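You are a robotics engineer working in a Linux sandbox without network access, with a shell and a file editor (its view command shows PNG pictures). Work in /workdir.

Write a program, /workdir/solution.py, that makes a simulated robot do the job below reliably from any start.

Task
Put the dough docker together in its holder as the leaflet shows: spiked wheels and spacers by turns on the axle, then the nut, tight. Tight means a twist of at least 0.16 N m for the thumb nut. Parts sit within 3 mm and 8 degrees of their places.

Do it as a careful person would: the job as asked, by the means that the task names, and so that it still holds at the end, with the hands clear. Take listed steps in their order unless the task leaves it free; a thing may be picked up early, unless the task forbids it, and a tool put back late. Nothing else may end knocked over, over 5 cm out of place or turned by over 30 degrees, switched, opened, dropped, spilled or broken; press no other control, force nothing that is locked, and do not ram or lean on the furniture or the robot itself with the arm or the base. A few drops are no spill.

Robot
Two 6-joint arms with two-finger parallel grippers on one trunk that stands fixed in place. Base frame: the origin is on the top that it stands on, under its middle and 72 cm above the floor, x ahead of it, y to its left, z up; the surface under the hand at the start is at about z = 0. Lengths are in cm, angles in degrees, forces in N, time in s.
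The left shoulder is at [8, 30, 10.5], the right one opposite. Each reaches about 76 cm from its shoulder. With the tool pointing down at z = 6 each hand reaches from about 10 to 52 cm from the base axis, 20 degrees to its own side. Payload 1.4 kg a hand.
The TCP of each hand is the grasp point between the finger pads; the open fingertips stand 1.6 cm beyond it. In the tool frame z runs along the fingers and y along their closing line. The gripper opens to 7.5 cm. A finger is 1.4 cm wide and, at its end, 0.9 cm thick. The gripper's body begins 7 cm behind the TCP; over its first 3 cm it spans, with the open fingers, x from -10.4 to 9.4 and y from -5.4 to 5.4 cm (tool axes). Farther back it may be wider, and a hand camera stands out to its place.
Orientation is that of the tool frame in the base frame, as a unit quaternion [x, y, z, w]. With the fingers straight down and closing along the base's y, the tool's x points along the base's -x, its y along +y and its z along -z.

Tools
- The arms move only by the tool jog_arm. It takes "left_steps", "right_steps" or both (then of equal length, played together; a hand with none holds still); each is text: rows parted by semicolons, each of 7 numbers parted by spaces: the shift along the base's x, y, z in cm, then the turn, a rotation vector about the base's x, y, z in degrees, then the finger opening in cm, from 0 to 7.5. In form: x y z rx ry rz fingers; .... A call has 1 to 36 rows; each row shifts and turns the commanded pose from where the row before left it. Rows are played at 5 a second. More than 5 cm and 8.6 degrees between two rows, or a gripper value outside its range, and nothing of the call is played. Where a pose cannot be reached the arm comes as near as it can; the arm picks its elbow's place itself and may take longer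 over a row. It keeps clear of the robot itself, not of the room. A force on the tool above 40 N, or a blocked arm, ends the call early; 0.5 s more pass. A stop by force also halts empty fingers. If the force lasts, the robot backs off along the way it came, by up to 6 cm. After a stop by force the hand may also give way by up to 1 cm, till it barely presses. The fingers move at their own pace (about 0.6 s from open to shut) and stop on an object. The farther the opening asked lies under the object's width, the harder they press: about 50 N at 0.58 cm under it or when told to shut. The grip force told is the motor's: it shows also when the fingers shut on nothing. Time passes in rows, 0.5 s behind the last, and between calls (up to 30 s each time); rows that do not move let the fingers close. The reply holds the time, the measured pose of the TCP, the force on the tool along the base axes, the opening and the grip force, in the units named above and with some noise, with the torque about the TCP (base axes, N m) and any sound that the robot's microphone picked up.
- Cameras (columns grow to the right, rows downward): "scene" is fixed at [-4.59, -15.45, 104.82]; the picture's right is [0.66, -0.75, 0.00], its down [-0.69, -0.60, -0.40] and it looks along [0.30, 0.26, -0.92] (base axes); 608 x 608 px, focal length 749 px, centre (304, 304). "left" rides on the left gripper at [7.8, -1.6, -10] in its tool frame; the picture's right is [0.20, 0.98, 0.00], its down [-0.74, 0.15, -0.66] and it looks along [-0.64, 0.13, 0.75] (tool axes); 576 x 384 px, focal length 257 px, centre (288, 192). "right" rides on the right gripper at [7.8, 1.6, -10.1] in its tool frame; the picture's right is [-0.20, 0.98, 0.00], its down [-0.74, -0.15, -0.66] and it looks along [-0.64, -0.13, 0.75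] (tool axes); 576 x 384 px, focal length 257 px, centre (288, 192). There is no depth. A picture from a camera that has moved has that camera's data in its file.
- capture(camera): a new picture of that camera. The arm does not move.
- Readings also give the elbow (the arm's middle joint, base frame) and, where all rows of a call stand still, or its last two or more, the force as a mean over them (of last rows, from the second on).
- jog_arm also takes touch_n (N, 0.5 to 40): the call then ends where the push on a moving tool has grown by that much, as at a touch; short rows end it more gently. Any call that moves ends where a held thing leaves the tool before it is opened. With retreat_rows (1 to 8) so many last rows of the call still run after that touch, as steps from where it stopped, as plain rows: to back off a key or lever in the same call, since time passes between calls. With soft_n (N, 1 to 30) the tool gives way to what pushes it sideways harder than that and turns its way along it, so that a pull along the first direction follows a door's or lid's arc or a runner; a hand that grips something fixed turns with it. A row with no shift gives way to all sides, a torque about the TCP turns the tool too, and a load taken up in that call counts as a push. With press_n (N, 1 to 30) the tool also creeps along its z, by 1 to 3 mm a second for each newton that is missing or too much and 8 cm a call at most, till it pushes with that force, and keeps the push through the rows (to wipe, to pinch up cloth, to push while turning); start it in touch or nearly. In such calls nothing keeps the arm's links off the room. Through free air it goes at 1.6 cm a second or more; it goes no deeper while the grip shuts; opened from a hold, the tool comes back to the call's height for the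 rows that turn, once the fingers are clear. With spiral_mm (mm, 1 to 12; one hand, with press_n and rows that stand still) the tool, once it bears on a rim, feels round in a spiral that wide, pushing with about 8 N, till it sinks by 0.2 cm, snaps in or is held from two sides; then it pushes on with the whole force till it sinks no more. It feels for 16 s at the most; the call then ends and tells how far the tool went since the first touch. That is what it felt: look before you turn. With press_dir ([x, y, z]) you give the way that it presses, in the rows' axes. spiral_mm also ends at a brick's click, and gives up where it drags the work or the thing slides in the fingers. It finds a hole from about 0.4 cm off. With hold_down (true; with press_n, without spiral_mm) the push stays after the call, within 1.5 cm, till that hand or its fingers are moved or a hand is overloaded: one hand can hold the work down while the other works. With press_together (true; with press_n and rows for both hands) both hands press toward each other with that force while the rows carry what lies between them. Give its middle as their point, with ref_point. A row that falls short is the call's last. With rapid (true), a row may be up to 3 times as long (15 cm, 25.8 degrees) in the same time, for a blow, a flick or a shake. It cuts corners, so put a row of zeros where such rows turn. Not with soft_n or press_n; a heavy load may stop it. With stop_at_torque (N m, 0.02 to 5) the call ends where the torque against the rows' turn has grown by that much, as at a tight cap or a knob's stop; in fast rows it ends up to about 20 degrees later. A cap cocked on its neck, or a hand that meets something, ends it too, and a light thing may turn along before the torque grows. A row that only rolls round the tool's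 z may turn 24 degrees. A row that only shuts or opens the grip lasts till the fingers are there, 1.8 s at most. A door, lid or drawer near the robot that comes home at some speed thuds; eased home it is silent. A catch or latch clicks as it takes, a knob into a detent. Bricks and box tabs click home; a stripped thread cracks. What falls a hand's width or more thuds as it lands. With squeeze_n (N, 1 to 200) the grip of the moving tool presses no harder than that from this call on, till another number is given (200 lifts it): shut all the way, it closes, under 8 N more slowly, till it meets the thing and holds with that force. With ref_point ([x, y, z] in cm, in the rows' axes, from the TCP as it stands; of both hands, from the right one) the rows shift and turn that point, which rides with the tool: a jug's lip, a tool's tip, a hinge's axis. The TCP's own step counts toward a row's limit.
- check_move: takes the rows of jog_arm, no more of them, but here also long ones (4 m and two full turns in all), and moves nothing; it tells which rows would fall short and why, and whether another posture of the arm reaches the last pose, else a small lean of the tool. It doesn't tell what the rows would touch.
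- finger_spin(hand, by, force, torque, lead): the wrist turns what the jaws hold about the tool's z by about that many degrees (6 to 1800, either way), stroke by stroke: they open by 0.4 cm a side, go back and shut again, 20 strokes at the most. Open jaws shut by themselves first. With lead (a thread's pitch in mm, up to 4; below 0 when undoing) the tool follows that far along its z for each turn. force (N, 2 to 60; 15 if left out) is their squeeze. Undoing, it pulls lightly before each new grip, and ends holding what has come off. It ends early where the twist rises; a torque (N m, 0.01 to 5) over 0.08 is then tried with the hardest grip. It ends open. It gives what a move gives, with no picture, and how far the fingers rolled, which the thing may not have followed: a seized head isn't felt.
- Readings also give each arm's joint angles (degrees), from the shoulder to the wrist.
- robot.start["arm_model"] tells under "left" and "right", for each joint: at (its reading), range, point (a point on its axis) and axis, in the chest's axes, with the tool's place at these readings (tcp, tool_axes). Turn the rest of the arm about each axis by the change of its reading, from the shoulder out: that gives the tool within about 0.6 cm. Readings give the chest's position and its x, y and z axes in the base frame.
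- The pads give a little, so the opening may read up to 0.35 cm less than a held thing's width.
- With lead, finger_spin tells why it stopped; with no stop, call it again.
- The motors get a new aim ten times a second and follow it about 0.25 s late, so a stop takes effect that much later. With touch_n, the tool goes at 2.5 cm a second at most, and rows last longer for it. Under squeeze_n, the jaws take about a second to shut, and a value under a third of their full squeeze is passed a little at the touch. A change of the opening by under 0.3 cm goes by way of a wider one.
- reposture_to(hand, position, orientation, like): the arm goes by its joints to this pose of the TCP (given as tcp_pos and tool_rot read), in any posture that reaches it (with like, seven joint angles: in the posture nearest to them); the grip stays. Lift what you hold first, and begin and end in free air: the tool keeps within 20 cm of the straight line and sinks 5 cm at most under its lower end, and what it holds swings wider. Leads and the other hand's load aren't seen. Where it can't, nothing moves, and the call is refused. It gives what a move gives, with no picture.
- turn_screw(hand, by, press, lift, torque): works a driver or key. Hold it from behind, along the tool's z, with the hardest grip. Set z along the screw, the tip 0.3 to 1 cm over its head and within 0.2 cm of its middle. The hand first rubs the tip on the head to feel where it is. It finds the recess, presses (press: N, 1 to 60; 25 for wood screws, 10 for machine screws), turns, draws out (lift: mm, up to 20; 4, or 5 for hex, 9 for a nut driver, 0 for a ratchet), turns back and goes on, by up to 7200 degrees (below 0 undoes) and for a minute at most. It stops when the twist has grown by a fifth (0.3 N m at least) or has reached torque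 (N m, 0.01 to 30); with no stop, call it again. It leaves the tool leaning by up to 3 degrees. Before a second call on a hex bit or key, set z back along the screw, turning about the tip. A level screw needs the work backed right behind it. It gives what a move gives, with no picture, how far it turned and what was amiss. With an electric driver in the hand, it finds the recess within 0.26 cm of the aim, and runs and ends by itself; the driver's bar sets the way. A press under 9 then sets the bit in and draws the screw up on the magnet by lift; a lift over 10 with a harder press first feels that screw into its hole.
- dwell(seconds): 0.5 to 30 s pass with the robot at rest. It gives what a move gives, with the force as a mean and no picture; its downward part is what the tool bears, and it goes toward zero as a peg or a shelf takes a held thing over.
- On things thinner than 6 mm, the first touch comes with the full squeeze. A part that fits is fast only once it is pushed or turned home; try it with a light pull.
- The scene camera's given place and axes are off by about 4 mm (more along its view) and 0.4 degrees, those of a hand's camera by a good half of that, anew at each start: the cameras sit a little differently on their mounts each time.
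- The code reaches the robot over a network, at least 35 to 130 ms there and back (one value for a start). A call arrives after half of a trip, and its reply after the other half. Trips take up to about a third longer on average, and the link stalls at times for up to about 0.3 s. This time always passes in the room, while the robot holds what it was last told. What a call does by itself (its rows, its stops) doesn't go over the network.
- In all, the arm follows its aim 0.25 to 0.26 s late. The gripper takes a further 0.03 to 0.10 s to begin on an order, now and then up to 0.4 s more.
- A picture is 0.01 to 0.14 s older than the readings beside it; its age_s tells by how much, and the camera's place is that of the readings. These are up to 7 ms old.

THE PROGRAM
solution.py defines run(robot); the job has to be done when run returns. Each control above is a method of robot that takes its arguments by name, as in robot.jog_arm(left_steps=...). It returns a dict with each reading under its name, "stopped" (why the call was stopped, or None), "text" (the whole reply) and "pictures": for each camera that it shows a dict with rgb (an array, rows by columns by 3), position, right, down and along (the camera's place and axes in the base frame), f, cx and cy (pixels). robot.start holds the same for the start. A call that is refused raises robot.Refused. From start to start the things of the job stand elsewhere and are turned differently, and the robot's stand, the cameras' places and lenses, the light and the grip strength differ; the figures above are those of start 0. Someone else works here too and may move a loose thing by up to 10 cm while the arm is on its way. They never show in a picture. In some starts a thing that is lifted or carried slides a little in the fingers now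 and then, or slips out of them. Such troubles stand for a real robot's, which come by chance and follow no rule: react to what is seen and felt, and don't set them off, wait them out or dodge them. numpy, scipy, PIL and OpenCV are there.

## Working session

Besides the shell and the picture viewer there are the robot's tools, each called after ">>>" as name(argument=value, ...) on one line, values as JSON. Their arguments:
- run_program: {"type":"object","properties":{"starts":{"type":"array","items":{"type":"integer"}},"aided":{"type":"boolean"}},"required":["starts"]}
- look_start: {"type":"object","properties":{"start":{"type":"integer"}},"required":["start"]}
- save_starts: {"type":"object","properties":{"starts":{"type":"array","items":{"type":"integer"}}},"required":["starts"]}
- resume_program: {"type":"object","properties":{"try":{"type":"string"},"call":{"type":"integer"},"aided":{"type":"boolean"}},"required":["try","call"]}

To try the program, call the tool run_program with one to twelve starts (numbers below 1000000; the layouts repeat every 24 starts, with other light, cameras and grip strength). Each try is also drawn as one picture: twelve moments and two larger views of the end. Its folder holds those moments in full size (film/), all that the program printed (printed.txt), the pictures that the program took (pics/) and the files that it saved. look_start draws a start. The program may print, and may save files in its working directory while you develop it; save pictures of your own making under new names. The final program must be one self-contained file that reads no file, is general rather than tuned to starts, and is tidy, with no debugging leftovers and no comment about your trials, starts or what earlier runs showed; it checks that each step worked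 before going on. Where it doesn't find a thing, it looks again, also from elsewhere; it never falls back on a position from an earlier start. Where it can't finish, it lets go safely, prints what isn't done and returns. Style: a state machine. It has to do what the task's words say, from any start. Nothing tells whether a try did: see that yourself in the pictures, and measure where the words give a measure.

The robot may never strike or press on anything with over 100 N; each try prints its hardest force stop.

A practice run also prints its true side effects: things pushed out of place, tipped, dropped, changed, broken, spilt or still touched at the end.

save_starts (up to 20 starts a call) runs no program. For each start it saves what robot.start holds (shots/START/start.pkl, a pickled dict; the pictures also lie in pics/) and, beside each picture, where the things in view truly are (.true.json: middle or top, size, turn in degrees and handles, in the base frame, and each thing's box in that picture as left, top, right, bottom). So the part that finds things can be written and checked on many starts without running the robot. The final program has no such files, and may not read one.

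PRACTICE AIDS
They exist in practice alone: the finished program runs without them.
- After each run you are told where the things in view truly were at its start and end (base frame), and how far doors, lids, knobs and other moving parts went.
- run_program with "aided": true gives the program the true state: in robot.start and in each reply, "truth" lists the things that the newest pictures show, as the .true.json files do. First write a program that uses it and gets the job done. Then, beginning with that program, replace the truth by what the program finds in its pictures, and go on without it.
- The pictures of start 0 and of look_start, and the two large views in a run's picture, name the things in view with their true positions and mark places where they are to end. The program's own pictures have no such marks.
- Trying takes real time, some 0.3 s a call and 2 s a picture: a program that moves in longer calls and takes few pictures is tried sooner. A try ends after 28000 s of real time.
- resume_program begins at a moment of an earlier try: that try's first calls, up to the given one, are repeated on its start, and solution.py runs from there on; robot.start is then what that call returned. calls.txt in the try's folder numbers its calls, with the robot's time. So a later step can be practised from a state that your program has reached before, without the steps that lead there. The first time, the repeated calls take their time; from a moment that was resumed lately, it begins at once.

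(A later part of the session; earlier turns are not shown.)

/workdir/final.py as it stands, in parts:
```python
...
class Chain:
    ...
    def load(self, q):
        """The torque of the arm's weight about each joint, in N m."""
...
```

```bash
cd /workdir && cat > t13.py <<'EOF'
import pickle,sys,numpy as np
from scipy.spatial.transform import Rotation as R
np.set_printoptions(precision=2,suppress=True,linewidth=200)
def trace(run,hand):
    L=pickle.load(open(f'runs/{run}/log.pkl','rb')); st=L[0][1]; p=np.array(st[hand+'_tcp_pos']); out=[]
    for i,e in enumerate(L[1:]):
        if e[0]=='reposture_to' and e[1]['hand']==hand: p=np.array(e[1]['position'])
        if e[0]=='jog_arm' and hand+'_steps' in e[1]:
            rows=np.array([r.split() for r in e[1][hand+'_steps'].split(';')],float); r=e[2]
            p=p+rows[:,:3].sum(0); m=np.array(r[hand+'_tcp_pos'])
            if r['stopped']: p=m.copy()
            extra=[l for l in r['text'].split('\n') if not l.startswith(('time','left_','right_','chest','left joints','right joints'))]
            out.append((i,r['time'],len(rows),m,m-p,r[hand+'_joint angles'],extra))
    return out
if __name__=='__main__':
    for o in trace(sys.argv[1],sys.argv[2])[int(sys.argv[3]):int(sys.argv[4])]: print(*o)
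EOF
python t13.py 029_start14 right 0 75 | sed 's/  */ /g' | cut -c1-170
```

```text
1 8.2 17 [ 35.9 -60.18 21.46] [-0.01 0.42 0.23] [-45.2, 19.4, 0.0, 63.3, 67.3, 90.0, -0.5] []
22 59.8 15 [ 29.99 -27.88 21.41] [ 0.51 -0.17 0. ] [2.7, -12.7, 0.0, 95.1, 78.0, 80.3, -25.3] []
24 63.7 10 [ 36.74 -18.07 22.05] [-0.04 -0.33 -0.04] [16.7, 8.3, 0.0, 73.4, 83.3, 69.5, -52.7] []
26 68.0 10 [33.23 -9.97 21.48] [ 0.28 -0.3 0.38] [31.4, 8.8, 0.0, 74.3, 85.9, 65.5, -82.1] []
28 73.0 14 [ 19.47 -14.45 22. ] [0.07 0.05 0.15] [47.1, -24.8, 0.0, 102.8, 75.2, 86.3, -4.7] []
30 77.6 12 [12.31 -5.18 21.84] [-0.02 -0.18 -0.1 ] [80.9, -8.8, 0.0, 90.9, 83.2, 110.9, 61.1] []
32 83.0 13 [13.22 -5.33 21.96] [ 0.02 -0.02 0.06] [71.4, -14.4, 0.0, 96.5, 71.5, 84.0, -9.5] []
34 90.0 7 [26.64 0.94 22.06] [-0.43 -0.21 0.02] [55.3, 6.7, 0.0, 77.9, 65.2, 87.7, -0.8] []
36 93.7 9 [27.9 0.37 21.85] [-0.1 -0.1 0.17] [49.1, 14.3, 0.0, 67.7, 77.8, 68.2, -44.7] []
38 98.5 13 [25.85 1.57 21.69] [ 0.04 -0.02 -0.24] [59.9, 8.7, 0.0, 75.7, 68.4, 101.1, 25.3] []
40 106.9 22 [ 36.16 -60.33 22.34] [0.03 0.24 0.25] [-45.1, 17.5, 0.0, 64.9, 64.7, 90.5, 1.7] []
61 163.3 26 [33.57 -7.03 9.23] [ 0.02 -0.01 0.58] [41.2, 10.5, 0.0, 100.2, 52.1, 103.0, 42.1] []
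63 166.5 6 [33.68 -7.01 4.62] [0.13 0.04 0.71] [40.9, 12.6, 0.0, 108.5, 41.5, 102.6, 41.9] []
65 169.2 3 [33.56 -6.94 2.04] [0.07 0.08 0.61] [41.2, 14.6, 0.0, 112.1, 36.1, 102.8, 41.9] []
66 171.4 2 [33.66 -7.01 1.96] [0.17 0.01 0.53] [41.1, 14.7, 0.0, 112.3, 35.8, 102.8, 42.0] []
68 178.1 28 [27.42 2.44 19.39] [ 0.09 -0.05 -0.2 ] [56.0, 18.7, 0.0, 66.8, 73.6, 88.2, -1.4] []
70 182.5 6 [27.3 2.4 19.53] [ 0.11 0.03 -0.33] [56.3, 17.7, 0.0, 68.0, 72.6, 88.9, -0.6] []
71 185.0 7 [27.19 2.21 19.86] [ 0.04 -0.09 -0.2 ] [55.9, 17.1, 0.0, 68.0, 73.0, 87.8, -1.1] []
72 187.1 7 [27.2 2.31 19.77] [ 0.02 -0.03 -0.29] [56.0, 17.5, 0.0, 67.7, 73.1, 88.0, -0.9] []
74 190.5 5 [27.17 2.38 16.61] [-0.08 0.1 -0.19] [56.1, 15.5, 0.0, 77.8, 65.0, 88.0, -0.9] []
75 192.1 5 [27.28 2.35 12.37] [ 0.05 -0.03 -0.3 ] [55.9, 14.7, 0.0, 88.4, 55.2, 88.0, -0.8] []
76 193.3 2 [27.26 2.35 12.32] [ 0.03 -0.03 -0.35] [56.1, 14.7, 0.0, 88.5, 55.2, 88.4, -0.8] []
77 196.3 12 [24.78 -1.39 22.05] [ 0.16 0.05 -0.05] [56.4, 6.4, 0.0, 76.3, 73.3, 90.4, 4.0] []
79 205.9 21 [ 35.83 -60.46 22.18] [-0.04 0.56 0.1 ] [-45.2, 17.6, 0.0, 64.8, 65.2, 91.3, 1.8] []
100 258.4 27 [39.98 -4.44 9.35] [-0. 0.18 0.83] [40.0, 8.3, 0.0, 109.8, 22.0, 102.6, 18.6] []
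102 261.4 6 [40.21 -4.71 4.68] [0.15 0.05 0.83] [39.4, 11.9, 0.0, 116.7, 11.4, 102.0, 17.6] []
104 264.7 6 [40.29 -4.59 4.51] [0.19 0.02 0.67] [39.6, 12.2, 0.0, 117.0, 10.6, 102.5, 17.8] []
105 265.9 3 [40.24 -4.5 2.35] [ 0.31 -0.1 0.78] [39.7, 14.5, 0.0, 119.6, 5.7, 102.5, 18.0] []
106 267.9 2 [40.26 -4.53 2.34] [ 0.33 -0.13 0.77] [39.7, 14.5, 0.0, 119.6, 5.7, 102.5, 18.1] []
107 275.0 30 [14.78 -3.73 2.5 ] [0.11 0.09 0.42] [76.9, -18.9, 0.0, 150.6, 9.3, 104.5, 21.2] []
108 276.2 2 [14.73 -3.7 2.5 ] [0.06 0.12 0.42] [77.1, -18.9, 0.0, 150.7, 9.2, 104.5, 21.2] []
109 277.8 5 [14.86 -3.93 9.43] [-0.05 -0.09 -0.54] [76.6, -25.9, 0.0, 138.2, 28.3, 104.4, 21.0] []
111 287.1 26 [ 34.58 -13.09 9.04] [-0.06 0.17 0.78] [36.4, 17.6, 0.0, 91.9, 68.8, 89.7, -50.8] []
113 290.3 7 [ 34.46 -12.93 4.32] [0.08 0.23 0.85] [36.8, 19.3, 0.0, 100.5, 58.2, 89.9, -50.6] []
115 293.6 6 [ 34.46 -13.08 4.14] [0.04 0.15 0.74] [36.7, 19.5, 0.0, 100.8, 58.1, 90.1, -50.9] []
116 294.8 3 [ 34.44 -13.06 1.9 ] [0.06 0.2 0.84] [36.7, 20.9, 0.0, 104.1, 53.1, 90.0, -50.6] []
117 296.9 2 [ 34.36 -13.13 1.62] [-0.02 0.13 0.56] [36.6, 21.4, 0.0, 104.3, 52.9, 90.0, -50.4] []
118 304.9 35 [25.61 -9.19 1.89] [0.02 0.21 0.54] [42.2, 14.6, 0.0, 112.7, 51.4, 89.8, 29.7] []
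119 306.1 2 [25.59 -9.16 1.82] [-0. 0.24 0.47] [42.4, 14.6, 0.0, 112.8, 51.3, 90.1, 30.0] []
120 307.7 5 [25.65 -9.22 8.93] [-0.2 0.11 -0.45] [42.2, 10.9, 0.0, 100.6, 67.6, 90.1, 29.9] []
122 317.4 25 [15.09 -3.31 9.33] [-0.07 0.22 0.57] [70.5, -7.9, 0.0, 119.3, 46.8, 89.7, 3.2] []
124 320.6 7 [15.12 -3.52 4.49] [-0. 0.23 0.6 ] [70.0, -5.5, 0.0, 128.5, 35.5, 89.3, 3.3] []
126 323.0 3 [15.1 -3.59 2.25] [0.03 0.14 0.58] [70.4, -3.7, 0.0, 132.4, 29.7, 89.9, 3.3] []
127 325.2 2 [15.12 -3.61 2.17] [0.05 0.12 0.5 ] [70.4, -3.5, 0.0, 132.4, 29.7, 90.0, 3.2] []
129 330.5 22 [27.34 2.04 19.62] [ 0.04 -0.02 -0.12] [55.9, 17.6, 0.0, 67.7, 73.5, 88.7, -1.2] []
131 334.8 7 [27.28 2.22 19.81] [ 0.09 0.05 -0.25] [56.0, 17.7, 0.0, 67.3, 73.5, 88.4, -1.1] []
132 336.6 6 [27.27 2.15 20.01] [ 0.15 0.02 -0.22] [55.8, 17.5, 0.0, 67.1, 73.7, 88.0, -1.1] []
133 338.5 6 [27.15 2.2 20.09] [ 0.1 0.06 -0.19] [56.1, 16.7, 0.0, 68.1, 72.8, 88.4, -1.1] []
135 341.4 5 [27.13 2.15 16.8 ] [ 0.1 0.01 -0.19] [56.2, 14.4, 0.0, 78.8, 64.4, 88.6, -0.9] []
136 343.0 5 [27.1 2.18 12.82] [ 0.13 0.04 -0.08] [56.3, 13.4, 0.0, 89.2, 54.8, 88.7, -0.8] []
137 344.2 2 [27.07 2.2 12.83] [ 0.1 0.06 -0.07] [56.3, 13.4, 0.0, 89.2, 54.9, 88.7, -0.8] []
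138 347.0 11 [24.57 -1.46 22.16] [0.05 0.1 0. ] [56.5, 6.0, 0.0, 76.5, 73.4, 90.2, 4.0] []
140 355.6 21 [ 35.89 -60.58 22.4 ] [0.01 0.62 0.18] [-45.4, 17.6, 0.0, 64.4, 65.2, 91.3, 1.9] []
180 460.1 25 [25. -9.01 9.08] [-0.03 0.56 0.68] [49.6, -4.3, 0.0, 115.9, 54.0, 104.4, 50.4] []
182 463.7 7 [25.11 -9.42 4.21] [0.05 0.5 0.66] [48.9, -2.3, 0.0, 125.5, 42.3, 104.3, 49.7] []
184 466.8 6 [25.13 -9.37 4.33] [-0.05 0.49 0.59] [48.9, -2.3, 0.0, 125.2, 42.6, 104.3, 49.8] []
185 468.6 6 [25.18 -9.3 4.3 ] [-0.08 0.57 0.57] [49.1, -2.5, 0.0, 125.5, 42.0, 104.5, 49.7] []
186 470.4 6 [25.3 -9.42 4.43] [-0.02 0.49 0.64] [48.9, -2.4, 0.0, 125.1, 42.5, 104.9, 49.7] []
187 471.6 3 [25.24 -9.35 2.13] [0.13 0.47 0.72] [49.0, -0.5, 0.0, 128.9, 36.7, 104.7, 50.1] []
188 473.8 2 [25.21 -9.31 2.09] [0.1 0.51 0.68] [49.1, -0.5, 0.0, 129.0, 36.6, 104.8, 50.1] []
190 480.2 27 [27.52 2.42 19.61] [ 0.04 0.49 -0.19] [56.0, 18.3, 0.0, 67.0, 73.2, 90.2, 3.8] []
192 484.4 6 [27.31 2.26 20.08] [-0. 0.45 -0.04] [56.2, 17.4, 0.0, 67.1, 73.5, 90.2, 3.8] []
193 486.2 6 [27.34 2.32 20.05] [ 0.06 0.49 -0.23] [56.0, 17.5, 0.0, 67.1, 73.4, 89.8, 3.9] []
194 488.0 6 [27.37 2.36 20.31] [ 0.11 0.5 -0.03] [56.2, 17.7, 0.0, 66.2, 73.9, 90.1, 3.6] []
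195 490.4 6 [27.29 2.41 20.32] [ 0.02 0.47 -0.06] [56.3, 17.0, 0.0, 67.3, 72.9, 90.1, 4.0] []
197 494.4 6 [27.31 2.42 20.26] [ 0.07 0.57 -0.12] [56.2, 17.8, 0.0, 66.3, 73.8, 90.0, 3.8] []
198 496.2 6 [27.4 2.34 20.45] [0.1 0.43 0.04] [56.1, 17.0, 0.0, 66.9, 73.1, 90.1, 3.8] []
199 498.1 6 [27.37 2.34 20.28] [ 0.13 0.43 -0.12] [56.0, 17.1, 0.0, 67.3, 73.0, 89.7, 3.6] []
200 499.9 6 [27.19 2.36 20.43] [0.02 0.48 0.05] [56.3, 17.2, 0.0, 66.6, 73.6, 89.8, 3.9] []
202 503.6 6 [27.24 2.43 20.44] [0.03 0.46 0.04] [56.4, 17.2, 0.0, 66.6, 73.4, 90.3, 4.0] []
203 505.4 6 [27.23 2.45 20.34] [-0. 0.45 -0.07] [56.4, 17.1, 0.0, 67.1, 73.0, 90.0, 4.0] []
204 507.2 6 [27.26 2.49 20.34] [ 0.04 0.54 -0.05] [56.4, 17.4, 0.0, 66.6, 73.3, 90.1, 4.1] []
205 509.0 6 [27.31 2.48 20.32] [ 0.06 0.52 -0.08] [56.3, 17.5, 0.0, 66.4, 73.5, 89.9, 3.9] []
206 512.9 6 [27.26 2.59 17.6 ] [0.03 0.58 0.51] [56.6, 13.9, 0.0, 78.0, 63.8, 90.4, 4.1] []
207 516.4 10 [27.42 2.42 20.39] [ 0.11 0.46 -0.03] [56.2, 17.3, 0.0, 66.7, 73.2, 90.2, 3.9] []
```

```bash
cd /workdir; ls; wc -l src/*; cat src/g_arm.py
```

```text
__pycache__
build.py
carve.py
carve2.py
collect.py
dev.py
devhead.py
devtail.py
devtail_main.py
ed.py
errfit.py
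ev.sh
exp.py
exp_body.py
exp_drop.py
exp_lean.py
exp_nut.py
final.py
fric.pkl
fric.py
kin.py
last.sh
lib.py
o.sh
pics
rect.py
runs
sfm.py
shots
show.py
solution.py
src
src_c4
stack1.py
start0
t1.py
t10.py
t11.py
t12.py
t13.py
t2.py
t3.py
t4.py
t5.py
t6.py
t7.py
t8.py
t9.py
track.py
v
vt.py
   63 src/a_head.py
   73 src/b_chain.py
   62 src/c_things.py
  153 src/d_view.py
  155 src/e_world.py
   99 src/f_room.py
  186 src/g_arm.py
  533 src/h_job.py
 1324 total


# ---------------------------------------------------------------- moving an arm

TRAVEL_HEIGHT = 21.5
FRICTION_LAG = np.array([0.4, 0.6, 0.6, 0.55, 0.55, 0.5])       # first guess of how far each joint trails its aim
LEAD_IN = np.array([1.5, 0, 0, 0, 2.0, 2.0])    # the joints that a descent leaves still come from this far off


class Setback(Exception):
    """A step did not work."""


def shifted(frame, shift):
    return pose(frame[..., :3, 3] + shift, frame[..., :3, :3])


def eased(rows):
    """The shares of a move done after each row, for a move that would take so many rows at its top speed."""
    count = int(rows) + 3
    speed = np.minimum(np.minimum(np.arange(count) + 1, np.arange(count)[::-1] + 0.5), 2)
    return (np.cumsum(speed) / speed.sum())[:, None]


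def at_travel_height(frame):
    return shifted(frame, (TRAVEL_HEIGHT - frame[2, 3]) * UP)


class Arm:
    """Moves one arm along paths of joint angles, each aim leading by the lag that it has learnt."""

    def __init__(self, robot, hand):
        start = robot.start
        self.robot, self.hand, self.side = robot, hand, 1 if hand == "left" else -1
        self.chain = Chain(start["arm_model"][hand], pose(start["chest position"], np.transpose(start["chest axes"])))
        self.lag, self.way = np.array([-FRICTION_LAG, FRICTION_LAG]), np.zeros(6)
        self.read(start)
        self.aim, self.opening = self.reading, min(self.width, 7.5)
        self.parked = self.lost = self.adrift = False
        self.eye = carry(np.linalg.inv(self.pose), start["pictures"][hand]["position"])

    def read(self, reply):
        """Take the joint readings, refined by the finer reading of the TCP."""
        self.width, self.torque = reply[f"{self.hand}_grip_width"], reply[f"{self.hand}_torque"][2]
        self.force = reply[f"{self.hand}_wrist_force"]  #dev
        q = np.array(reply[f"{self.hand}_joint angles"])[self.chain.joints]
        tool, points, axes = self.chain.forward(q)
        slope = np.radians(np.cross(axes, tool[:3, 3] - points))
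        miss = reply[f"{self.hand}_tcp_pos"] - tool[:3, 3]
        self.reading = q + slope @ np.linalg.solve(slope.T @ slope + 1e-3 * np.eye(3), miss)

    @property
    def angles(self):
        return self.chain.less_backlash(self.reading, self.way)

    @property
    def pose(self):
        return self.chain.true(self.angles)[0]

    def solids(self):
        """Convex pieces that cover the arm."""
        tool, points, _ = self.chain.true(self.angles)
        links = [np.vstack([end + drum(5, -5, 5, count=8) for end in ends]) for ends in zip(points, points[1:])]
        return links + [carry(tool, solid) for solid in hand_solids(self.width) + HAND_REAR]

    def solve(self, target):
        return self.chain.solve(target)[0]

    def reaches(self, targets):
        q, shift, twist = self.chain.solve(targets)
        return (shift < 0.03) & (twist < 0.3) & np.all(q - LEAD_IN > self.chain.range[:, 0] + 1, -1)

    def path(self, goals, pace=1.0):
        """Eased steps through some joint angles, with the TCP's radius, bearing and height changing evenly."""
        steps = [self.angles]
        for goal in goals:
            ends = np.array([steps[-1], goal])
            tools = self.chain.true(ends)[0]
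            span = tools[:, :3, 3] - self.chain.foot
            polar = np.stack([norm(span[:, :2]), bearing(span), span[:, 2]], -1)
            share = eased(max(norm(span[1] - span[0]) / 3.2, norm(turn_between(*tools)) / 6, np.ptp(ends, axis=0).max() / 7) / pace)
            seeds, (radius, swing, height) = ends[0] + share * (ends[1] - ends[0]), (polar[0] + share * (polar[1] - polar[0])).T
            places = self.chain.foot + radius[:, None] * heading(swing) + height[:, None] * UP
            steps.extend(self.chain.solve(pose(places, self.chain.true(seeds)[0][:, :3, :3]), seeds)[0])
        return np.array(steps[1:])

    def rows(self, aims):
        tools = self.chain.forward(np.vstack([self.aim, aims]))[0]
        rows = np.c_[np.diff(tools[:, :3, 3], axis=0), turn_between(tools[:-1], tools[1:]), [self.opening] * len(aims)]
        return {f"{self.hand}_steps": "; ".join(" ".join(f"{value:.4f}" for value in row) for row in rows)}

    def aims(self, path):
        """The aims that make the joints follow a path, which way each has moved last, and how far."""
        aims, last = [self.aim], self.angles
        lead, way, swept = self.aim - last, self.way, np.zeros(6)
        for q in path:
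            step, last = q - last, q
            lead = lead + (np.where(step > 0, self.lag[1], self.lag[0]) - lead) * np.minimum(abs(step) / 0.25, 1)
            way, swept = np.clip(way + step / 0.15, -1, 1), np.clip(swept + step, -1, 1)
            tools = self.chain.forward(np.array([aims[-1], q + lead]))[0]
            rows = int(max(norm(tools[1, :3, 3] - tools[0, :3, 3]) / 4.6, norm(turn_between(*tools)) / 8)) + 1
            aims.extend(np.linspace(aims[-1], q + lead, rows + 1)[1:])
        return np.array(aims[1:]), way, swept

    def allowed(self, goals, slack=0.0):
        """Whether the robot would go through these joint angles, and so many cm round the last, without falling short."""
        aims = self.aims(self.path(goals))[0]
        around = shifted(self.chain.true(aims[-1])[0], ring(slack, -slack, 6))
        aims = np.vstack([aims[::-(len(aims) // 30 + 1)][::-1], self.chain.solve(around, aims[-1])[0]])
        try:
            reply = self.robot.check_move(**self.rows(aims))
        except self.robot.Refused:
            return False
        self.verdict = reply["text"]  #dev
        return "fall short" not in reply["text"]

    def anchor(self):
        """Make the robot's commanded pose the aim again; after a row that fell short it is not known."""
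        tool = self.chain.forward(self.aim)[0]
        with suppress(self.robot.Refused):
            self.robot.reposture_to(hand=self.hand, position=tool[:3, 3].tolist(),
                                    orientation=Rotation.from_matrix(tool[:3, :3]).as_quat().tolist(),
                                    like=np.insert(self.aim, 2, 0).tolist())
            self.adrift = False
        note("   anchor", not self.adrift)  #dev

    def play(self, aims, **options):
        """Send the aims.  Returns why the call was stopped, if it was."""
        if self.adrift:
            self.anchor()
        self.parked = False
        for first in range(0, len(aims), 36):
            batch = aims[first:first + 36]
            reply = self.robot.jog_arm(**self.rows(batch), **options)
            self.read(reply)
            self.aim, self.lost = batch[-1], "left the tool" in (reply["stopped"] or "")
            if reply["stopped"] or "out of reach" in reply["text"]:
                self.aim, self.adrift = self.reading, not reply["stopped"]
                note("STOP", self.hand, [l for l in reply["text"].split("\n") if not l.startswith(("time", "left_", "right_", "chest", "left joints", "right joints"))])  #dev
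                return reply["stopped"] or "a pose was out of reach"
            if "leant on" in reply["text"]:
                return "it touched something"
        return None

    def follow(self, path, learn=True, **options):
        aims, self.way, swept = self.aims(path)
        stop = self.play(aims, **options)
        if learn and not stop:
            for lag, moved in zip(self.lag, (swept < -0.4, swept > 0.4)):
                lag += 0.6 * moved * (np.clip(self.aim - self.angles, -1.8, 1.8) - lag)
        return stop

    def move(self, *goals, pace=1.0, **options):
        stop = self.follow(self.path(goals, pace), **options)
        if stop:
            raise Setback(f"the {self.hand} arm was stopped: {stop}")

    def shift(self, shift, **options):
        self.move(self.chain.solve(shifted(self.pose, shift), self.angles)[0], **options)

    def grip(self, opening, **options):
        self.opening = opening
        self.play(np.tile(self.aim, (2, 1)), **options)

    def route(self, target):
        """Goals that lead up to the travel height and over to a pose's place."""
        rise = [self.chain.solve(at_travel_height(self.pose), self.angles)[0]] * bool(self.pose[2, 3] < TRAVEL_HEIGHT - 1)
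        return rise + [self.solve(at_travel_height(target))]

    def descent(self, target):
        """Goals that come down on a pose with each joint always from the same side."""
        return [self.solve(shifted(target, 1.8 * UP)) - LEAD_IN, self.solve(target)]

    def settle(self, target, tolerance, point=(0, 0, 0)):
        """Come down on a pose anew until a point of the tool misses its place by little."""
        for _ in range(4):
            miss = carry(target, point) - carry(self.pose, point)
            note("   settle", miss, turn_between(self.pose, target), self.aim - self.angles)  #dev
            if norm(miss[:2]) < tolerance and abs(miss[2]) < 0.6:
                break
            self.move(*self.descent(target))

    def park(self):
        if not self.parked:
            self.move(*self.route(pose((36, 60 * self.side, 0), hand_axes(45 * self.side, 30))))
            self.parked = True
```

```bash
cd /workdir; cat src/h_job.py
```

```text
# ---------------------------------------------------------------- the job

# Where the left hand looks at the table from (x, y, azimuth, lean); the right hand mirrors them.
LOOKOUTS = [(30, 28, -30, 22), (38, 18, -75, 25), (34, 10, -120, 25), (20, 15, -55, 25), (13, 6, -20, 25),
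            (14, 6, -85, 25)]
OUTER_LOOKOUTS = [(12, 48, 105, 22), (24, 40, 60, 22), (28, 34, 10, 22), (30, 14, -10, 22)]
AZIMUTHS = np.arange(-180, 180, 5.0)
LEANS = (0, 10, 20, 25, 30, 35, 40)
THREADING_LEANS = (20, 25, 30)  # the arms reach the axle's top only with leaning fingers
SQUEEZE = 22
HOVER = 2.5                     # gap between a part and the axle's tip while they are lined up
PROBES = [(0, 0), (0, 0), (0.15, 0), (-0.15, 0), (0, 0.15), (0, -0.15), (0.28, 0), (-0.28, 0)]
NUT_START, NUT_SEAT = 14.7, 13.85       # the nut's underside on the first turn of the thread, and on the stack
NUT_LEAN = 25
TWIST = 0.28                    # N m on the nut, beyond the joints' friction; 0.16 counts as tight
MOST_STEPS, MOST_TOURS = 220, 3


class State(Enum):
    SURVEY = auto()
    SEARCH = auto()
    LOOK_ROUND = auto()
    CHOOSE = auto()
    GRASP = auto()
    THREAD = auto()
    LOWER = auto()
    VERIFY = auto()
    LEVEL = auto()
    SET_DOWN = auto()
    SCREW = auto()
    TIGHTEN = auto()
    RECOVER = auto()
    FINISH = auto()
    DONE = auto()


@dataclass
class Plan:
    """How to take a part; one taken with a lean that is of no use at the axle is first set down elsewhere."""
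    mark: Mark
    arm: Arm
    azimuth: float
    lean: float
    direct: bool

    def takes(self, mark):
        return norm(self.mark.place - mark.place) < 1

    def like(self, other, within):
        return self.takes(other.mark) and self.arm is other.arm \
            and max(abs(wrapped(self.azimuth - other.azimuth)), abs(self.lean - other.lean)) < within


def grasp_pose(place, azimuth, lean):
    """The tool's pose with the fingertips just clear of the table, on either side of a place."""
    cos, sin = heading(lean)[:2]
    height = 1.7 * cos + 0.6 * abs(sin) + 0.15
    behind = ((height - 0.7) * sin - lean / 200) / cos
    return pose(place * [1, 1, 0] + height * UP - behind * heading(azimuth), hand_axes(azimuth, lean))


def wrapped(angle, period=360):
    return (angle + period / 2) % period - period / 2


class Job:
    def __init__(self, robot):
        self.robot, self.arms = robot, [Arm(robot, hand) for hand in HANDS]
        self.world = World({arm.hand: arm.chain for arm in self.arms})
        self.room = Room(self.world)
        self.tip = self.plan = self.entry = self.stroke = None
        self.tried, self.refused, self.idle_torques = [], [], []
        self.held = None        # the mouth of the bore of the part in the fingers, in the tool frame
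        self.seated, self.tours, self.nut_height = 0, 0, NUT_START
        self.surveyed = self.unverified = self.levelled = self.tight = False
        self.setbacks = 0  #dev
        self.troubles = (Setback, robot.Refused, ValueError, IndexError, cv2.error)

    def run(self):
        state, steps = State.SURVEY, 0
        while state is not State.DONE:
            steps += 1
            state = state if steps < MOST_STEPS else State.FINISH
            note("==", state.name, self.seated)  #dev
            try:
                state = getattr(self, state.name.lower())()
            except self.troubles as trouble:
                print(f"{state.name.lower()}: {trouble}")
                if not isinstance(trouble, Setback): traceback.print_exc(file=sys.stdout)  #dev
                self.setbacks += 1  #dev
                state = State.RECOVER

    @property
    def kind(self):
        return ORDER[self.seated]

    # ------------------------------------------------------------ looking

    def look(self, arm=None):
        camera = arm.hand if arm else "scene"
        view = View(camera, self.robot.capture(camera=camera)["pictures"][camera], *((arm.reading, arm.way) if arm else ()))
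        self.world.place_camera(view)
        if arm:
            view.hidden = view.cover([carry(view.tool, solid) for solid in hand_solids(arm.width)])
        return view

    def scan(self, arm=None):
        """Take a picture and learn from it what lies on the table."""
        view = self.look(arm)
        fingers = view.hidden
        carried = [] if self.held is None else [carry(view.tool, self.held) + drum(self.kind.radius + 0.3, -self.kind.height - 0.3, 0.3)]
        arms = [solid for other in self.arms if other is not arm for solid in other.solids()]
        view.hidden = fingers | view.cover(self.room.solids() + carried + arms, 1)
        self.world.absorb(view)
        self.room.add(view)
        view.hidden = fingers
        return view

    def tour(self, arm, lookouts):
        """Look at the table with a hand's camera; each further tour for the same thing looks a little differently."""
        self.make_way(arm)
        for x, y, azimuth, lean in lookouts:
            azimuth += (0, 20, -20)[self.tours % 3]
            route = arm.route(pose((x, y * arm.side, 0), hand_axes(azimuth * arm.side, lean)))
            if arm.allowed(route):
                arm.move(*route)
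                self.scan(arm)

    def sight_tip(self, view, reach=0.5):
        """The axle's tip on this picture's ray to it, if it shows clearly."""
        sight = view.measure(THREAD, self.tip.place, reach * norm(view.slope(self.tip.place)[0]))
        note("   tip fit %.2f" % sight.fit, sight.pixel - view.pixels(self.tip.place))  #dev
        if sight.fit < 0.72:
            return None
        sight.mark, self.tip.sightings = self.tip, self.tip.sightings + 1
        self.world.include(view, [sight])
        return view.nearest(sight.pixel, self.tip.place)

    def well_gripped(self):
        return self.kind.widths[0] < self.plan.arm.width < self.kind.widths[1]

    def sight_bore(self, view, expected):
        """The pixel of the bore of the part in the fingers."""
        sight = view.measure(BORE, expected, 11)
        note("   bore fit %.2f" % sight.fit, sight.pixel - view.pixels(expected), self.plan.arm.width)  #dev
        if sight.fit < 0.78 or not self.well_gripped():
            raise Setback(f"the {self.kind.name} is not well between the fingers")
        return sight.pixel

    def sight_held(self, view):
        """Where the held part's bore is now; a clear shift is taken for a slide up or down in the fingers."""
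        bore = carry(view.tool, self.held)
        pixel = self.sight_bore(view, bore)
        if norm(pixel - view.pixels(bore)) > 2.5:
            bore = view.plumb(pixel, bore)
        bore = view.nearest(pixel, bore)
        self.held = carry(np.linalg.inv(view.tool), bore)
        return bore

    def seat_share(self, view):
        """How much of the seat of the part that is due shows that part's colour."""
        seat = self.tip.place * [1, 1, 0] + (AXLE_TOP if self.kind is NUT else SEATS[self.seated]) * UP
        face = view.cover([seat + ring(0.8 if self.seated else WHEEL.core - 0.3)])
        axle = view.cover([seat + drum(0.5, 0, AXLE_TOP - seat[2])])
        return view.coloured_like(self.kind)[face > axle].mean()

    # ------------------------------------------------------------ planning

    def over_tip(self, azimuth, lean, gap):
        """The tool's pose that has the held part, or one as it would be held, so far over the axle's tip."""
        if self.held is None:
            return shifted(grasp_pose(self.tip.place, azimuth, lean), (self.tip.place[2] + gap) * UP)
        axes = hand_axes(azimuth, lean)
        return pose(self.tip.place + (gap + self.kind.rim) * UP - axes @ self.held, axes)

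    def entries(self, arm, lean):
        """Azimuths from which an arm can thread a part, first those with bare table behind the tip."""
        over = self.over_tip(AZIMUTHS, lean, HOVER)
        fine = arm.reaches(shifted(over, 1.8 * UP)) & arm.reaches(shifted(over, -8 * UP))
        eyes = carry(over, arm.eye)[:, None, None]
        rays = self.tip.place + np.array([0.3, -0.6, -1.5])[:, None, None] * UP - eyes
        behind = (eyes + rays * (np.array([8.0, 4.0, 0.7])[:, None] - eyes[..., 2:]) / rays[..., 2:])
        bare = np.minimum(self.room.known_gaps(behind, self.world.loose()),
                          on_map(self.room.unknown_distance, behind[:, :, 2:], 0.0)).min((1, 2)).clip(max=2.2)
        cost = np.abs(wrapped(AZIMUTHS - bearing(self.tip.place - arm.chain.foot))) / 40 - bare
        return [azimuth for _, azimuth in sorted(zip(cost[fine], AZIMUTHS[fine]))]

    def plans(self, mark, direct, least_spare):
        """The ways of taking a part that leave the hand enough room, the best first."""
        rated = []
        azimuths = AZIMUTHS[::3] + mark.yaw % 15 if mark.kind.period else AZIMUTHS[::2]
        for lean in LEANS:
            grasps = grasp_pose(mark.place, azimuths, lean)
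            spare, merit = self.room.clearance(grasps, mark.kind.opening, mark)
            for arm, other in (self.arms, self.arms[::-1]):
                span, apart = mark.place - arm.chain.foot, norm((carry(grasps, -18 * UP) - other.chain.foot)[:, :2])
                strain = np.abs(wrapped(azimuths - bearing(span))) / 200 + abs(norm(span) - 28) / 50 \
                    + abs(lean - 20) / 40 + (18 - apart).clip(min=0) / 3
                seen = self.room.in_sight(carry(shifted(grasps, 2.2 * UP), arm.eye), mark.place)
                fine = arm.reaches(grasps) & arm.reaches(shifted(grasps, 4 * UP)) & (spare > least_spare)
                for k in np.flatnonzero(fine):
                    plan = Plan(mark, arm, azimuths[k], lean, direct[arm, lean] and seen[k])
                    plan.dev = "merit %.2f spare %.2f seen %d" % (merit[k], spare[k], seen[k])  #dev
                    repeats = sum(plan.like(earlier, 20) for earlier in self.tried)
                    rated.append((merit[k] - strain[k] + plan.direct + seen[k] - 1.5 * repeats, plan))
        return [plan for _, plan in sorted(rated, key=lambda t: -t[0])]

    def make_way(self, arm):
        for other in self.arms:
            if other is not arm:
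                other.park()

    # ------------------------------------------------------------ the states

    def survey(self):
        """Find the parts, the holder and the axle's tip, and with them the errors of arms and cameras."""
        self.make_way(None)
        self.room.holder, self.tip = None, None
        self.scan()
        for arm in self.arms:
            self.tour(arm, LOOKOUTS)
            if not self.room.find_holder():
                continue
            self.room.find_obstacles()
            self.tip = self.tip or self.world.add(Mark(THREAD, self.room.holder[:3, 3] + AXLE_TOP * UP))
            tried = []
            for azimuth in self.entries(arm, 28):
                route = arm.route(shifted(self.over_tip(azimuth, 28, 0), -1.5 * heading(azimuth)))
                if len(tried) < 3 and all(abs(azimuth - other) >= 25 for other in tried) and arm.allowed(route):
                    arm.move(*route)
                    self.sight_tip(self.scan(arm), 0.6 if self.tip.sightings else 1.3)
                    tried.append(azimuth)
        if not self.tip or self.tip.sightings < 2:
            self.tours += 1
            return State.SURVEY if self.tours < MOST_TOURS else State.FINISH
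        self.room.holder[:2, 3], self.tours, self.surveyed = self.tip.place[:2], 0, True
        note("tip", self.tip.place, [(m.kind.name, m.sightings, m.place[:2]) for m in self.world.loose()])  #dev
        return State.CHOOSE

    def search(self):
        """Look for the part that is due from all sides."""
        if self.tours >= MOST_TOURS:
            print(f"no {self.kind.name} can be seen and reached")
            return State.FINISH
        for arm in self.arms:
            self.tour(arm, OUTER_LOOKOUTS + LOOKOUTS)
        self.tours, self.refused = self.tours + 1, []
        return State.LOOK_ROUND

    def look_round(self):
        """See where things lie now, with the arms out of the picture."""
        self.make_way(None)
        self.scan()
        note("   marks", [(m.kind.name, m.sightings, m.place[:2]) for m in self.world.loose()])  #dev
        return State.CHOOSE

    def choose(self):
        """Pick a part, an arm and a direction.  Parts near the axle go first, as the stack will be in their way."""
        def rank(mark):
            return norm((mark.place - self.tip.place)[:2]) + 10 * (mark.sightings < 2) \
                + 6 * sum(plan.takes(mark) for plan in self.tried)

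        self.room.find_obstacles()
        direct = {(arm, lean): lean in THREADING_LEANS and len(self.entries(arm, lean)) > 8
                  for arm in self.arms for lean in LEANS}
        for least_spare in (-0.1, -0.7):
            for mark in sorted(self.world.loose(self.kind), key=rank):
                for plan in self.plans(mark, direct, least_spare):
                    if not any(plan.like(other, 4) for other in self.refused):
                        self.make_way(plan.arm)
                        grasp, plan.arm.opening = grasp_pose(mark.place, plan.azimuth, plan.lean), mark.kind.opening
                        note("plan", plan.mark.place, plan.arm.hand, plan.azimuth, plan.lean, plan.direct, plan.dev)  #dev
                        if plan.arm.allowed(plan.arm.route(grasp) + plan.arm.descent(grasp), 0.4):
                            self.plan = plan
                            return State.GRASP
                        note("     ", plan.arm.verdict[:150])  #dev
                        self.refused.append(plan)
        return State.SEARCH

    def locate(self, place):
        """The planned part's place by the hand's camera; the place last known if the holder hides it."""
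        mark, view = self.plan.mark, self.scan(self.plan.arm)
        sight = next((sight for sight in view.sights if sight.mark is mark), None) or view.measure(mark.kind, place, 8)
        note("   located %.2f" % sight.fit, sight.mark is not None, sight.pixel - view.pixels(place))  #dev
        if sight.fit > FAIR_FIT:
            return view.at_height(sight.pixel, mark.kind.height / 2)
        mark.there = mark.there and not self.room.in_sight(view.pose[None, :3, 3], place)[0]
        if not mark.there:
            raise Setback(f"the {mark.kind.name} is not where it was")
        return place

    def grasp(self):
        """Come down over the part, correcting by sight, and take it."""
        plan, arm, kind = self.plan, self.plan.arm, self.kind

        def around(place, above):
            return shifted(grasp_pose(place, plan.azimuth, plan.lean), above * UP)

        self.tried.append(plan)
        place = plan.mark.place
        arm.move(*arm.route(around(place, 0)), arm.solve(around(place, 7)))
        place = self.locate(place)
        arm.move(*arm.descent(around(place, 2.2)))
        place = self.locate(place)
        arm.settle(around(place, 2.2), 0.12)
        grasp = around(place, -0.15)
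        arm.move(arm.solve(grasp), learn=False)
        note("   down", (grasp - arm.pose)[:3, 3], turn_between(arm.pose, grasp), arm.force)  #dev
        if 0.15 < (arm.pose - grasp)[2, 3] < 0.6:
            arm.shift(((grasp - arm.pose)[2, 3] - 0.1) * UP, learn=False)
            note("   down", (grasp - arm.pose)[:3, 3], turn_between(arm.pose, grasp), arm.force)  #dev
        if (arm.pose - grasp)[2, 3] > 0.45:
            raise Setback(f"the fingers do not get down beside the {kind.name}")
        arm.grip(0, squeeze_n=SQUEEZE)
        plan.mark.there = False
        if not self.well_gripped():
            raise Setback(f"the fingers close to {arm.width} cm on the {kind.name}")
        bore = (place + (arm.pose - grasp)[:3, 3]) * [1, 1, 0] + kind.rim * UP
        if plan.direct:
            view = self.look(arm)
            bore = view.at_height(self.sight_bore(view, bore), kind.rim)
        self.held, self.tours = carry(np.linalg.inv(arm.pose), bore), 0
        note("   held", self.held, "yaw", wrapped(plan.mark.yaw - plan.azimuth, 30), (grasp - arm.pose)[:3, 3])  #dev
        return State.THREAD if plan.direct else State.SET_DOWN

    def line_up(self, aside):
        """Bring the held part over the tip by sight.  Returns where its bore's mouth is when it lies on the tip."""
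        arm, axes = self.plan.arm, hand_axes(self.entry, self.plan.lean)
        for _ in range(3):
            view = self.scan(arm)
            tip, bore = self.sight_tip(view), self.sight_held(view)
            goal = (self.tip.place if tip is None else tip) + aside + self.kind.rim * UP
            note("   miss", goal - bore)  #dev
            arm.settle(pose(goal + HOVER * UP - axes @ self.held, axes), 0.07, self.held)
            if norm((goal - bore)[:2]) < 0.2:
                break
        return goal

    def thread(self):
        """Carry the part to the axle and put it over the tip."""
        arm, lean = self.plan.arm, self.plan.lean
        for self.entry in self.entries(arm, lean)[:12]:
            over = self.over_tip(self.entry, lean, HOVER)
            route = arm.route(over) + arm.descent(over)
            if arm.allowed(route + [arm.solve(shifted(over, -8 * UP))]):
                break
            note("   entry refused", self.entry, arm.verdict[:150])  #dev
        else:
            return State.SET_DOWN
        note("   entry", self.entry)  #dev
        self.unverified, self.levelled, self.nut_height = True, False, NUT_START
        arm.move(*route)
        for ahead, left in PROBES:
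            goal = self.line_up(ahead * heading(self.entry) + left * heading(self.entry + 90))
            arm.shift(goal - 0.8 * UP - carry(arm.pose, self.held), pace=0.5, learn=False)
            sunk = (goal - (self.sight_held(self.look(arm)) if self.kind is NUT else carry(arm.pose, self.held)))[2]
            note("   sunk %.2f" % sunk, goal - carry(arm.pose, self.held), arm.force, arm.aim - arm.angles)  #dev
            if sunk > (0.22 if self.kind is NUT else 0.5):     # the nut soon meets the thread, and is then fast on it
                return State.LOWER
            arm.move(arm.solve(shifted(arm.pose, 2 * UP)), *arm.descent(self.over_tip(self.entry, lean, HOVER)))
        return State.SET_DOWN

    def lower(self):
        """Take the part down the axle as far as the hand can go, and let go."""
        arm = self.plan.arm
        underside = carry(arm.pose, self.held)[2] - self.kind.rim
        goal = max(SEATS[self.seated] + 0.25, AXLE_TOP - 5)
        if self.kind is not NUT:
            arm.shift((goal - underside) * UP, pace=0.6, learn=False)
        note("   low", carry(arm.pose, self.held)[2] - self.kind.rim - goal, arm.force)  #dev
        arm.grip(self.kind.opening)
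        self.held = None
        return State.VERIFY

    def verify(self):
        """Look at the stack, and count the part that was due if it is there."""
        arm, handle = self.plan.arm, bearing(self.room.holder[:3, 0])
        azimuths = AZIMUTHS[np.abs(wrapped(AZIMUTHS - handle)) < 125]
        shares, tried = [], []
        for azimuth in sorted(azimuths, key=lambda a: abs(wrapped(a - bearing(self.tip.place - arm.chain.foot)))):
            if all(abs(azimuth - other) >= 30 for other in tried):
                tried.append(azimuth)
                arm.move(*arm.route(pose(self.tip.place - 5 * heading(azimuth), hand_axes(azimuth, 22))))
                view = self.scan(arm)
                shares.append(self.seat_share(view))
                note("   share %.2f" % shares[-1])  #dev
                if abs(np.mean(shares) - 0.5) > 0.25 or len(shares) == 3:
                    break
        if np.mean(shares) > 0.5:
            self.room.stack_top = SEATS[self.seated + 1]
            if self.kind is NUT:
                return State.SCREW
            self.seated, self.unverified = self.seated + 1, False
            return State.CHOOSE
        if not self.levelled and self.sight_tip(view) is None:
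            return State.LEVEL
        self.unverified = False
        return State.LOOK_ROUND

    def level(self):
        """A part may be stuck askew on the tip: nudge it level with the fingertips, so that it slides down."""
        arm, self.levelled = self.plan.arm, True
        arm.opening = 0.9 * self.kind.radius
        for azimuth in bearing(self.tip.place - arm.chain.foot) + np.array([-30, 30]):
            over = self.over_tip(azimuth, NUT_LEAN, 3)
            arm.move(*arm.route(over), arm.solve(over))
            arm.shift(-2.6 * UP, pace=0.5, learn=False)
        return State.VERIFY

    def set_down(self):
        """Lay the part on a free spot, to be taken anew."""
        arm, spots = self.plan.arm, GRID[::8, ::8].reshape(-1, 3)
        free = np.minimum(self.room.known_gaps(spots, self.world.loose()), on_map(self.room.unknown_distance, spots, 0.0))
        merit = free.clip(max=8) - abs(norm(spots - arm.chain.foot) - 28) / 5 - norm(spots - arm.pose[:3, 3]) / 20
        for spot in spots[np.argsort(-merit)[:15]]:
            turns = np.arange(-60, 61, 15)
            places = grasp_pose(spot, bearing(spot - arm.chain.foot) + turns, self.plan.lean)
            place = places[np.argmax(self.room.clearance(places, self.kind.opening)[1] - abs(turns) / 200)]
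            place = shifted(place, 0.1 * UP)
            route = arm.route(place) + arm.descent(place)
            if arm.allowed(route):
                arm.move(*route, learn=False)
                arm.grip(self.kind.opening)
                self.held, self.unverified = None, False
                arm.shift(7 * UP)
                self.scan(arm)
                return State.CHOOSE
        raise Setback(f"there is no spot to lay the {self.kind.name} on")

    def around_nut(self, azimuth, underside):
        return shifted(grasp_pose(self.tip.place, azimuth, NUT_LEAN), np.multiply.outer(underside + 0.2, UP))

    def swing(self, azimuth, underside, step=7.0, **options):
        """Take the hand round the axle to an azimuth.  Returns why it was stopped, if it was."""
        arm = self.plan.arm
        turn = wrapped(azimuth - bearing(-arm.pose[:3, 0]))
        path = arm.solve(self.around_nut(azimuth - turn * (1 - eased(abs(turn) / step)[:, 0]), underside))
        return arm.follow(np.vstack([arm.angles, path]), **options)

    def sight_nut(self, underside):
        """How high the underside of the nut on the axle is."""
        view, middle = self.look(self.plan.arm), self.tip.place * [1, 1, 0] + (underside + NUT.height / 2) * UP
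        sight = view.measure(NUT, middle, 10)
        seen = view.plumb(sight.pixel, middle)[2] - NUT.height / 2
        note("   nut %.2f seen %.2f fit %.2f" % (underside, seen, sight.fit), [(t['centre'], t['yaw'], t['tilt']) for t in self.robot.truth if t['name'] == 'thumb nut'])  #dev
        return seen if sight.fit > 0.5 else underside

    def grip_nut(self, squeeze):
        self.plan.arm.grip(0, squeeze_n=squeeze)
        if not self.well_gripped():
            raise Setback("the fingers do not find the nut on the axle")

    def screw(self):
        """Run the nut down in strokes round the axle, with so light a grip that it slips once the nut is seated."""
        arm = self.plan.arm
        turns = bearing(self.tip.place - arm.chain.foot) + np.arange(-65, 66, 5.0)
        fine = arm.reaches(self.around_nut(turns, NUT_START + 0.5)) & arm.reaches(self.around_nut(turns, NUT_SEAT - 0.5))
        turns = turns[ndimage.binary_propagation(np.arange(len(turns)) == len(turns) // 2, mask=fine)]
        first, last = self.stroke = turns[-1], turns[0]
        start, arm.opening = self.around_nut(turns.mean(), self.nut_height), NUT.opening
        note("   strokes", first, last)  #dev
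        arm.move(*arm.route(start), *arm.descent(shifted(start, 2 * UP)))
        arm.move(arm.solve(start))
        for _ in range(45):
            arm.opening = NUT.opening
            self.swing(first, self.nut_height)
            self.nut_height = (self.nut_height + self.sight_nut(self.nut_height)) / 2
            self.grip_nut(12)
            stop = self.swing(last, self.nut_height - 0.17, learn=False, stop_at_torque=0.15)
            note("      torque %.2f" % arm.torque, stop and stop[:18], arm.width, arm.force)  #dev
            if not stop and arm.torque < 0.2:
                self.idle_torques.append(arm.torque)
            elif self.nut_height < NUT_SEAT + 0.45:
                return State.TIGHTEN
            self.nut_height -= 0.04
        raise Setback("the nut does not run down")

    def tighten(self):
        """Twist the seated nut on in small steps until it bears the twist at rest."""
        arm, last = self.plan.arm, self.stroke[1]
        friction = np.median(self.idle_torques) if self.idle_torques else 0.15
        for squeeze in (24, 24, 24, 28, 32, 36):
            arm.opening = NUT.opening
            self.swing(last + 45, NUT_SEAT)
            underside = self.sight_nut(NUT_SEAT)
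            self.grip_nut(squeeze)
            for azimuth in last + np.arange(40, -1, -5):
                self.swing(azimuth, NUT_SEAT - 0.05, learn=False)
                note("      twist %.2f - %.2f" % (arm.torque, friction), arm.width, arm.force)  #dev
                if arm.torque - friction > TWIST:
                    arm.grip(NUT.opening)
                    self.tight = abs(underside - NUT_SEAT) < 0.45
                    return State.FINISH
        raise Setback("the nut does not get tight")

    def recover(self):
        """Keep only a part that is well held and clear of the axle; else let go and see how things stand."""
        if not self.surveyed:
            return State.SURVEY
        if self.plan:
            arm = self.plan.arm
            if self.held is not None and not arm.lost and self.well_gripped():
                offset = carry(arm.pose, self.held) - self.kind.rim * UP - self.tip.place
                if norm(offset[:2]) > 0.6 or offset[2] > (0.3 if self.kind is NUT else -0.4):
                    return State.SET_DOWN
            arm.grip(self.kind.opening)
            self.held = None
            if self.unverified:
                return State.VERIFY
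            arm.move(*arm.route(arm.pose))
            self.scan(arm)
        return State.LOOK_ROUND

    def finish(self):
        """Let go, take the hands away and tell what is left to do."""
        if self.held is not None:
            with suppress(*self.troubles):
                self.set_down()
        for arm in self.arms:
            with suppress(*self.troubles):
                arm.grip(max(arm.opening, self.kind.opening))
                arm.park()
        if self.tight:
            print("done: all parts are on the axle and the nut is tight")
        else:
            print("not done:", ", ".join(kind.name for kind in ORDER[self.seated:]), "still to be fitted, and the nut tightened")
        return State.DONE


def run(robot):
    Job(robot).run()
```

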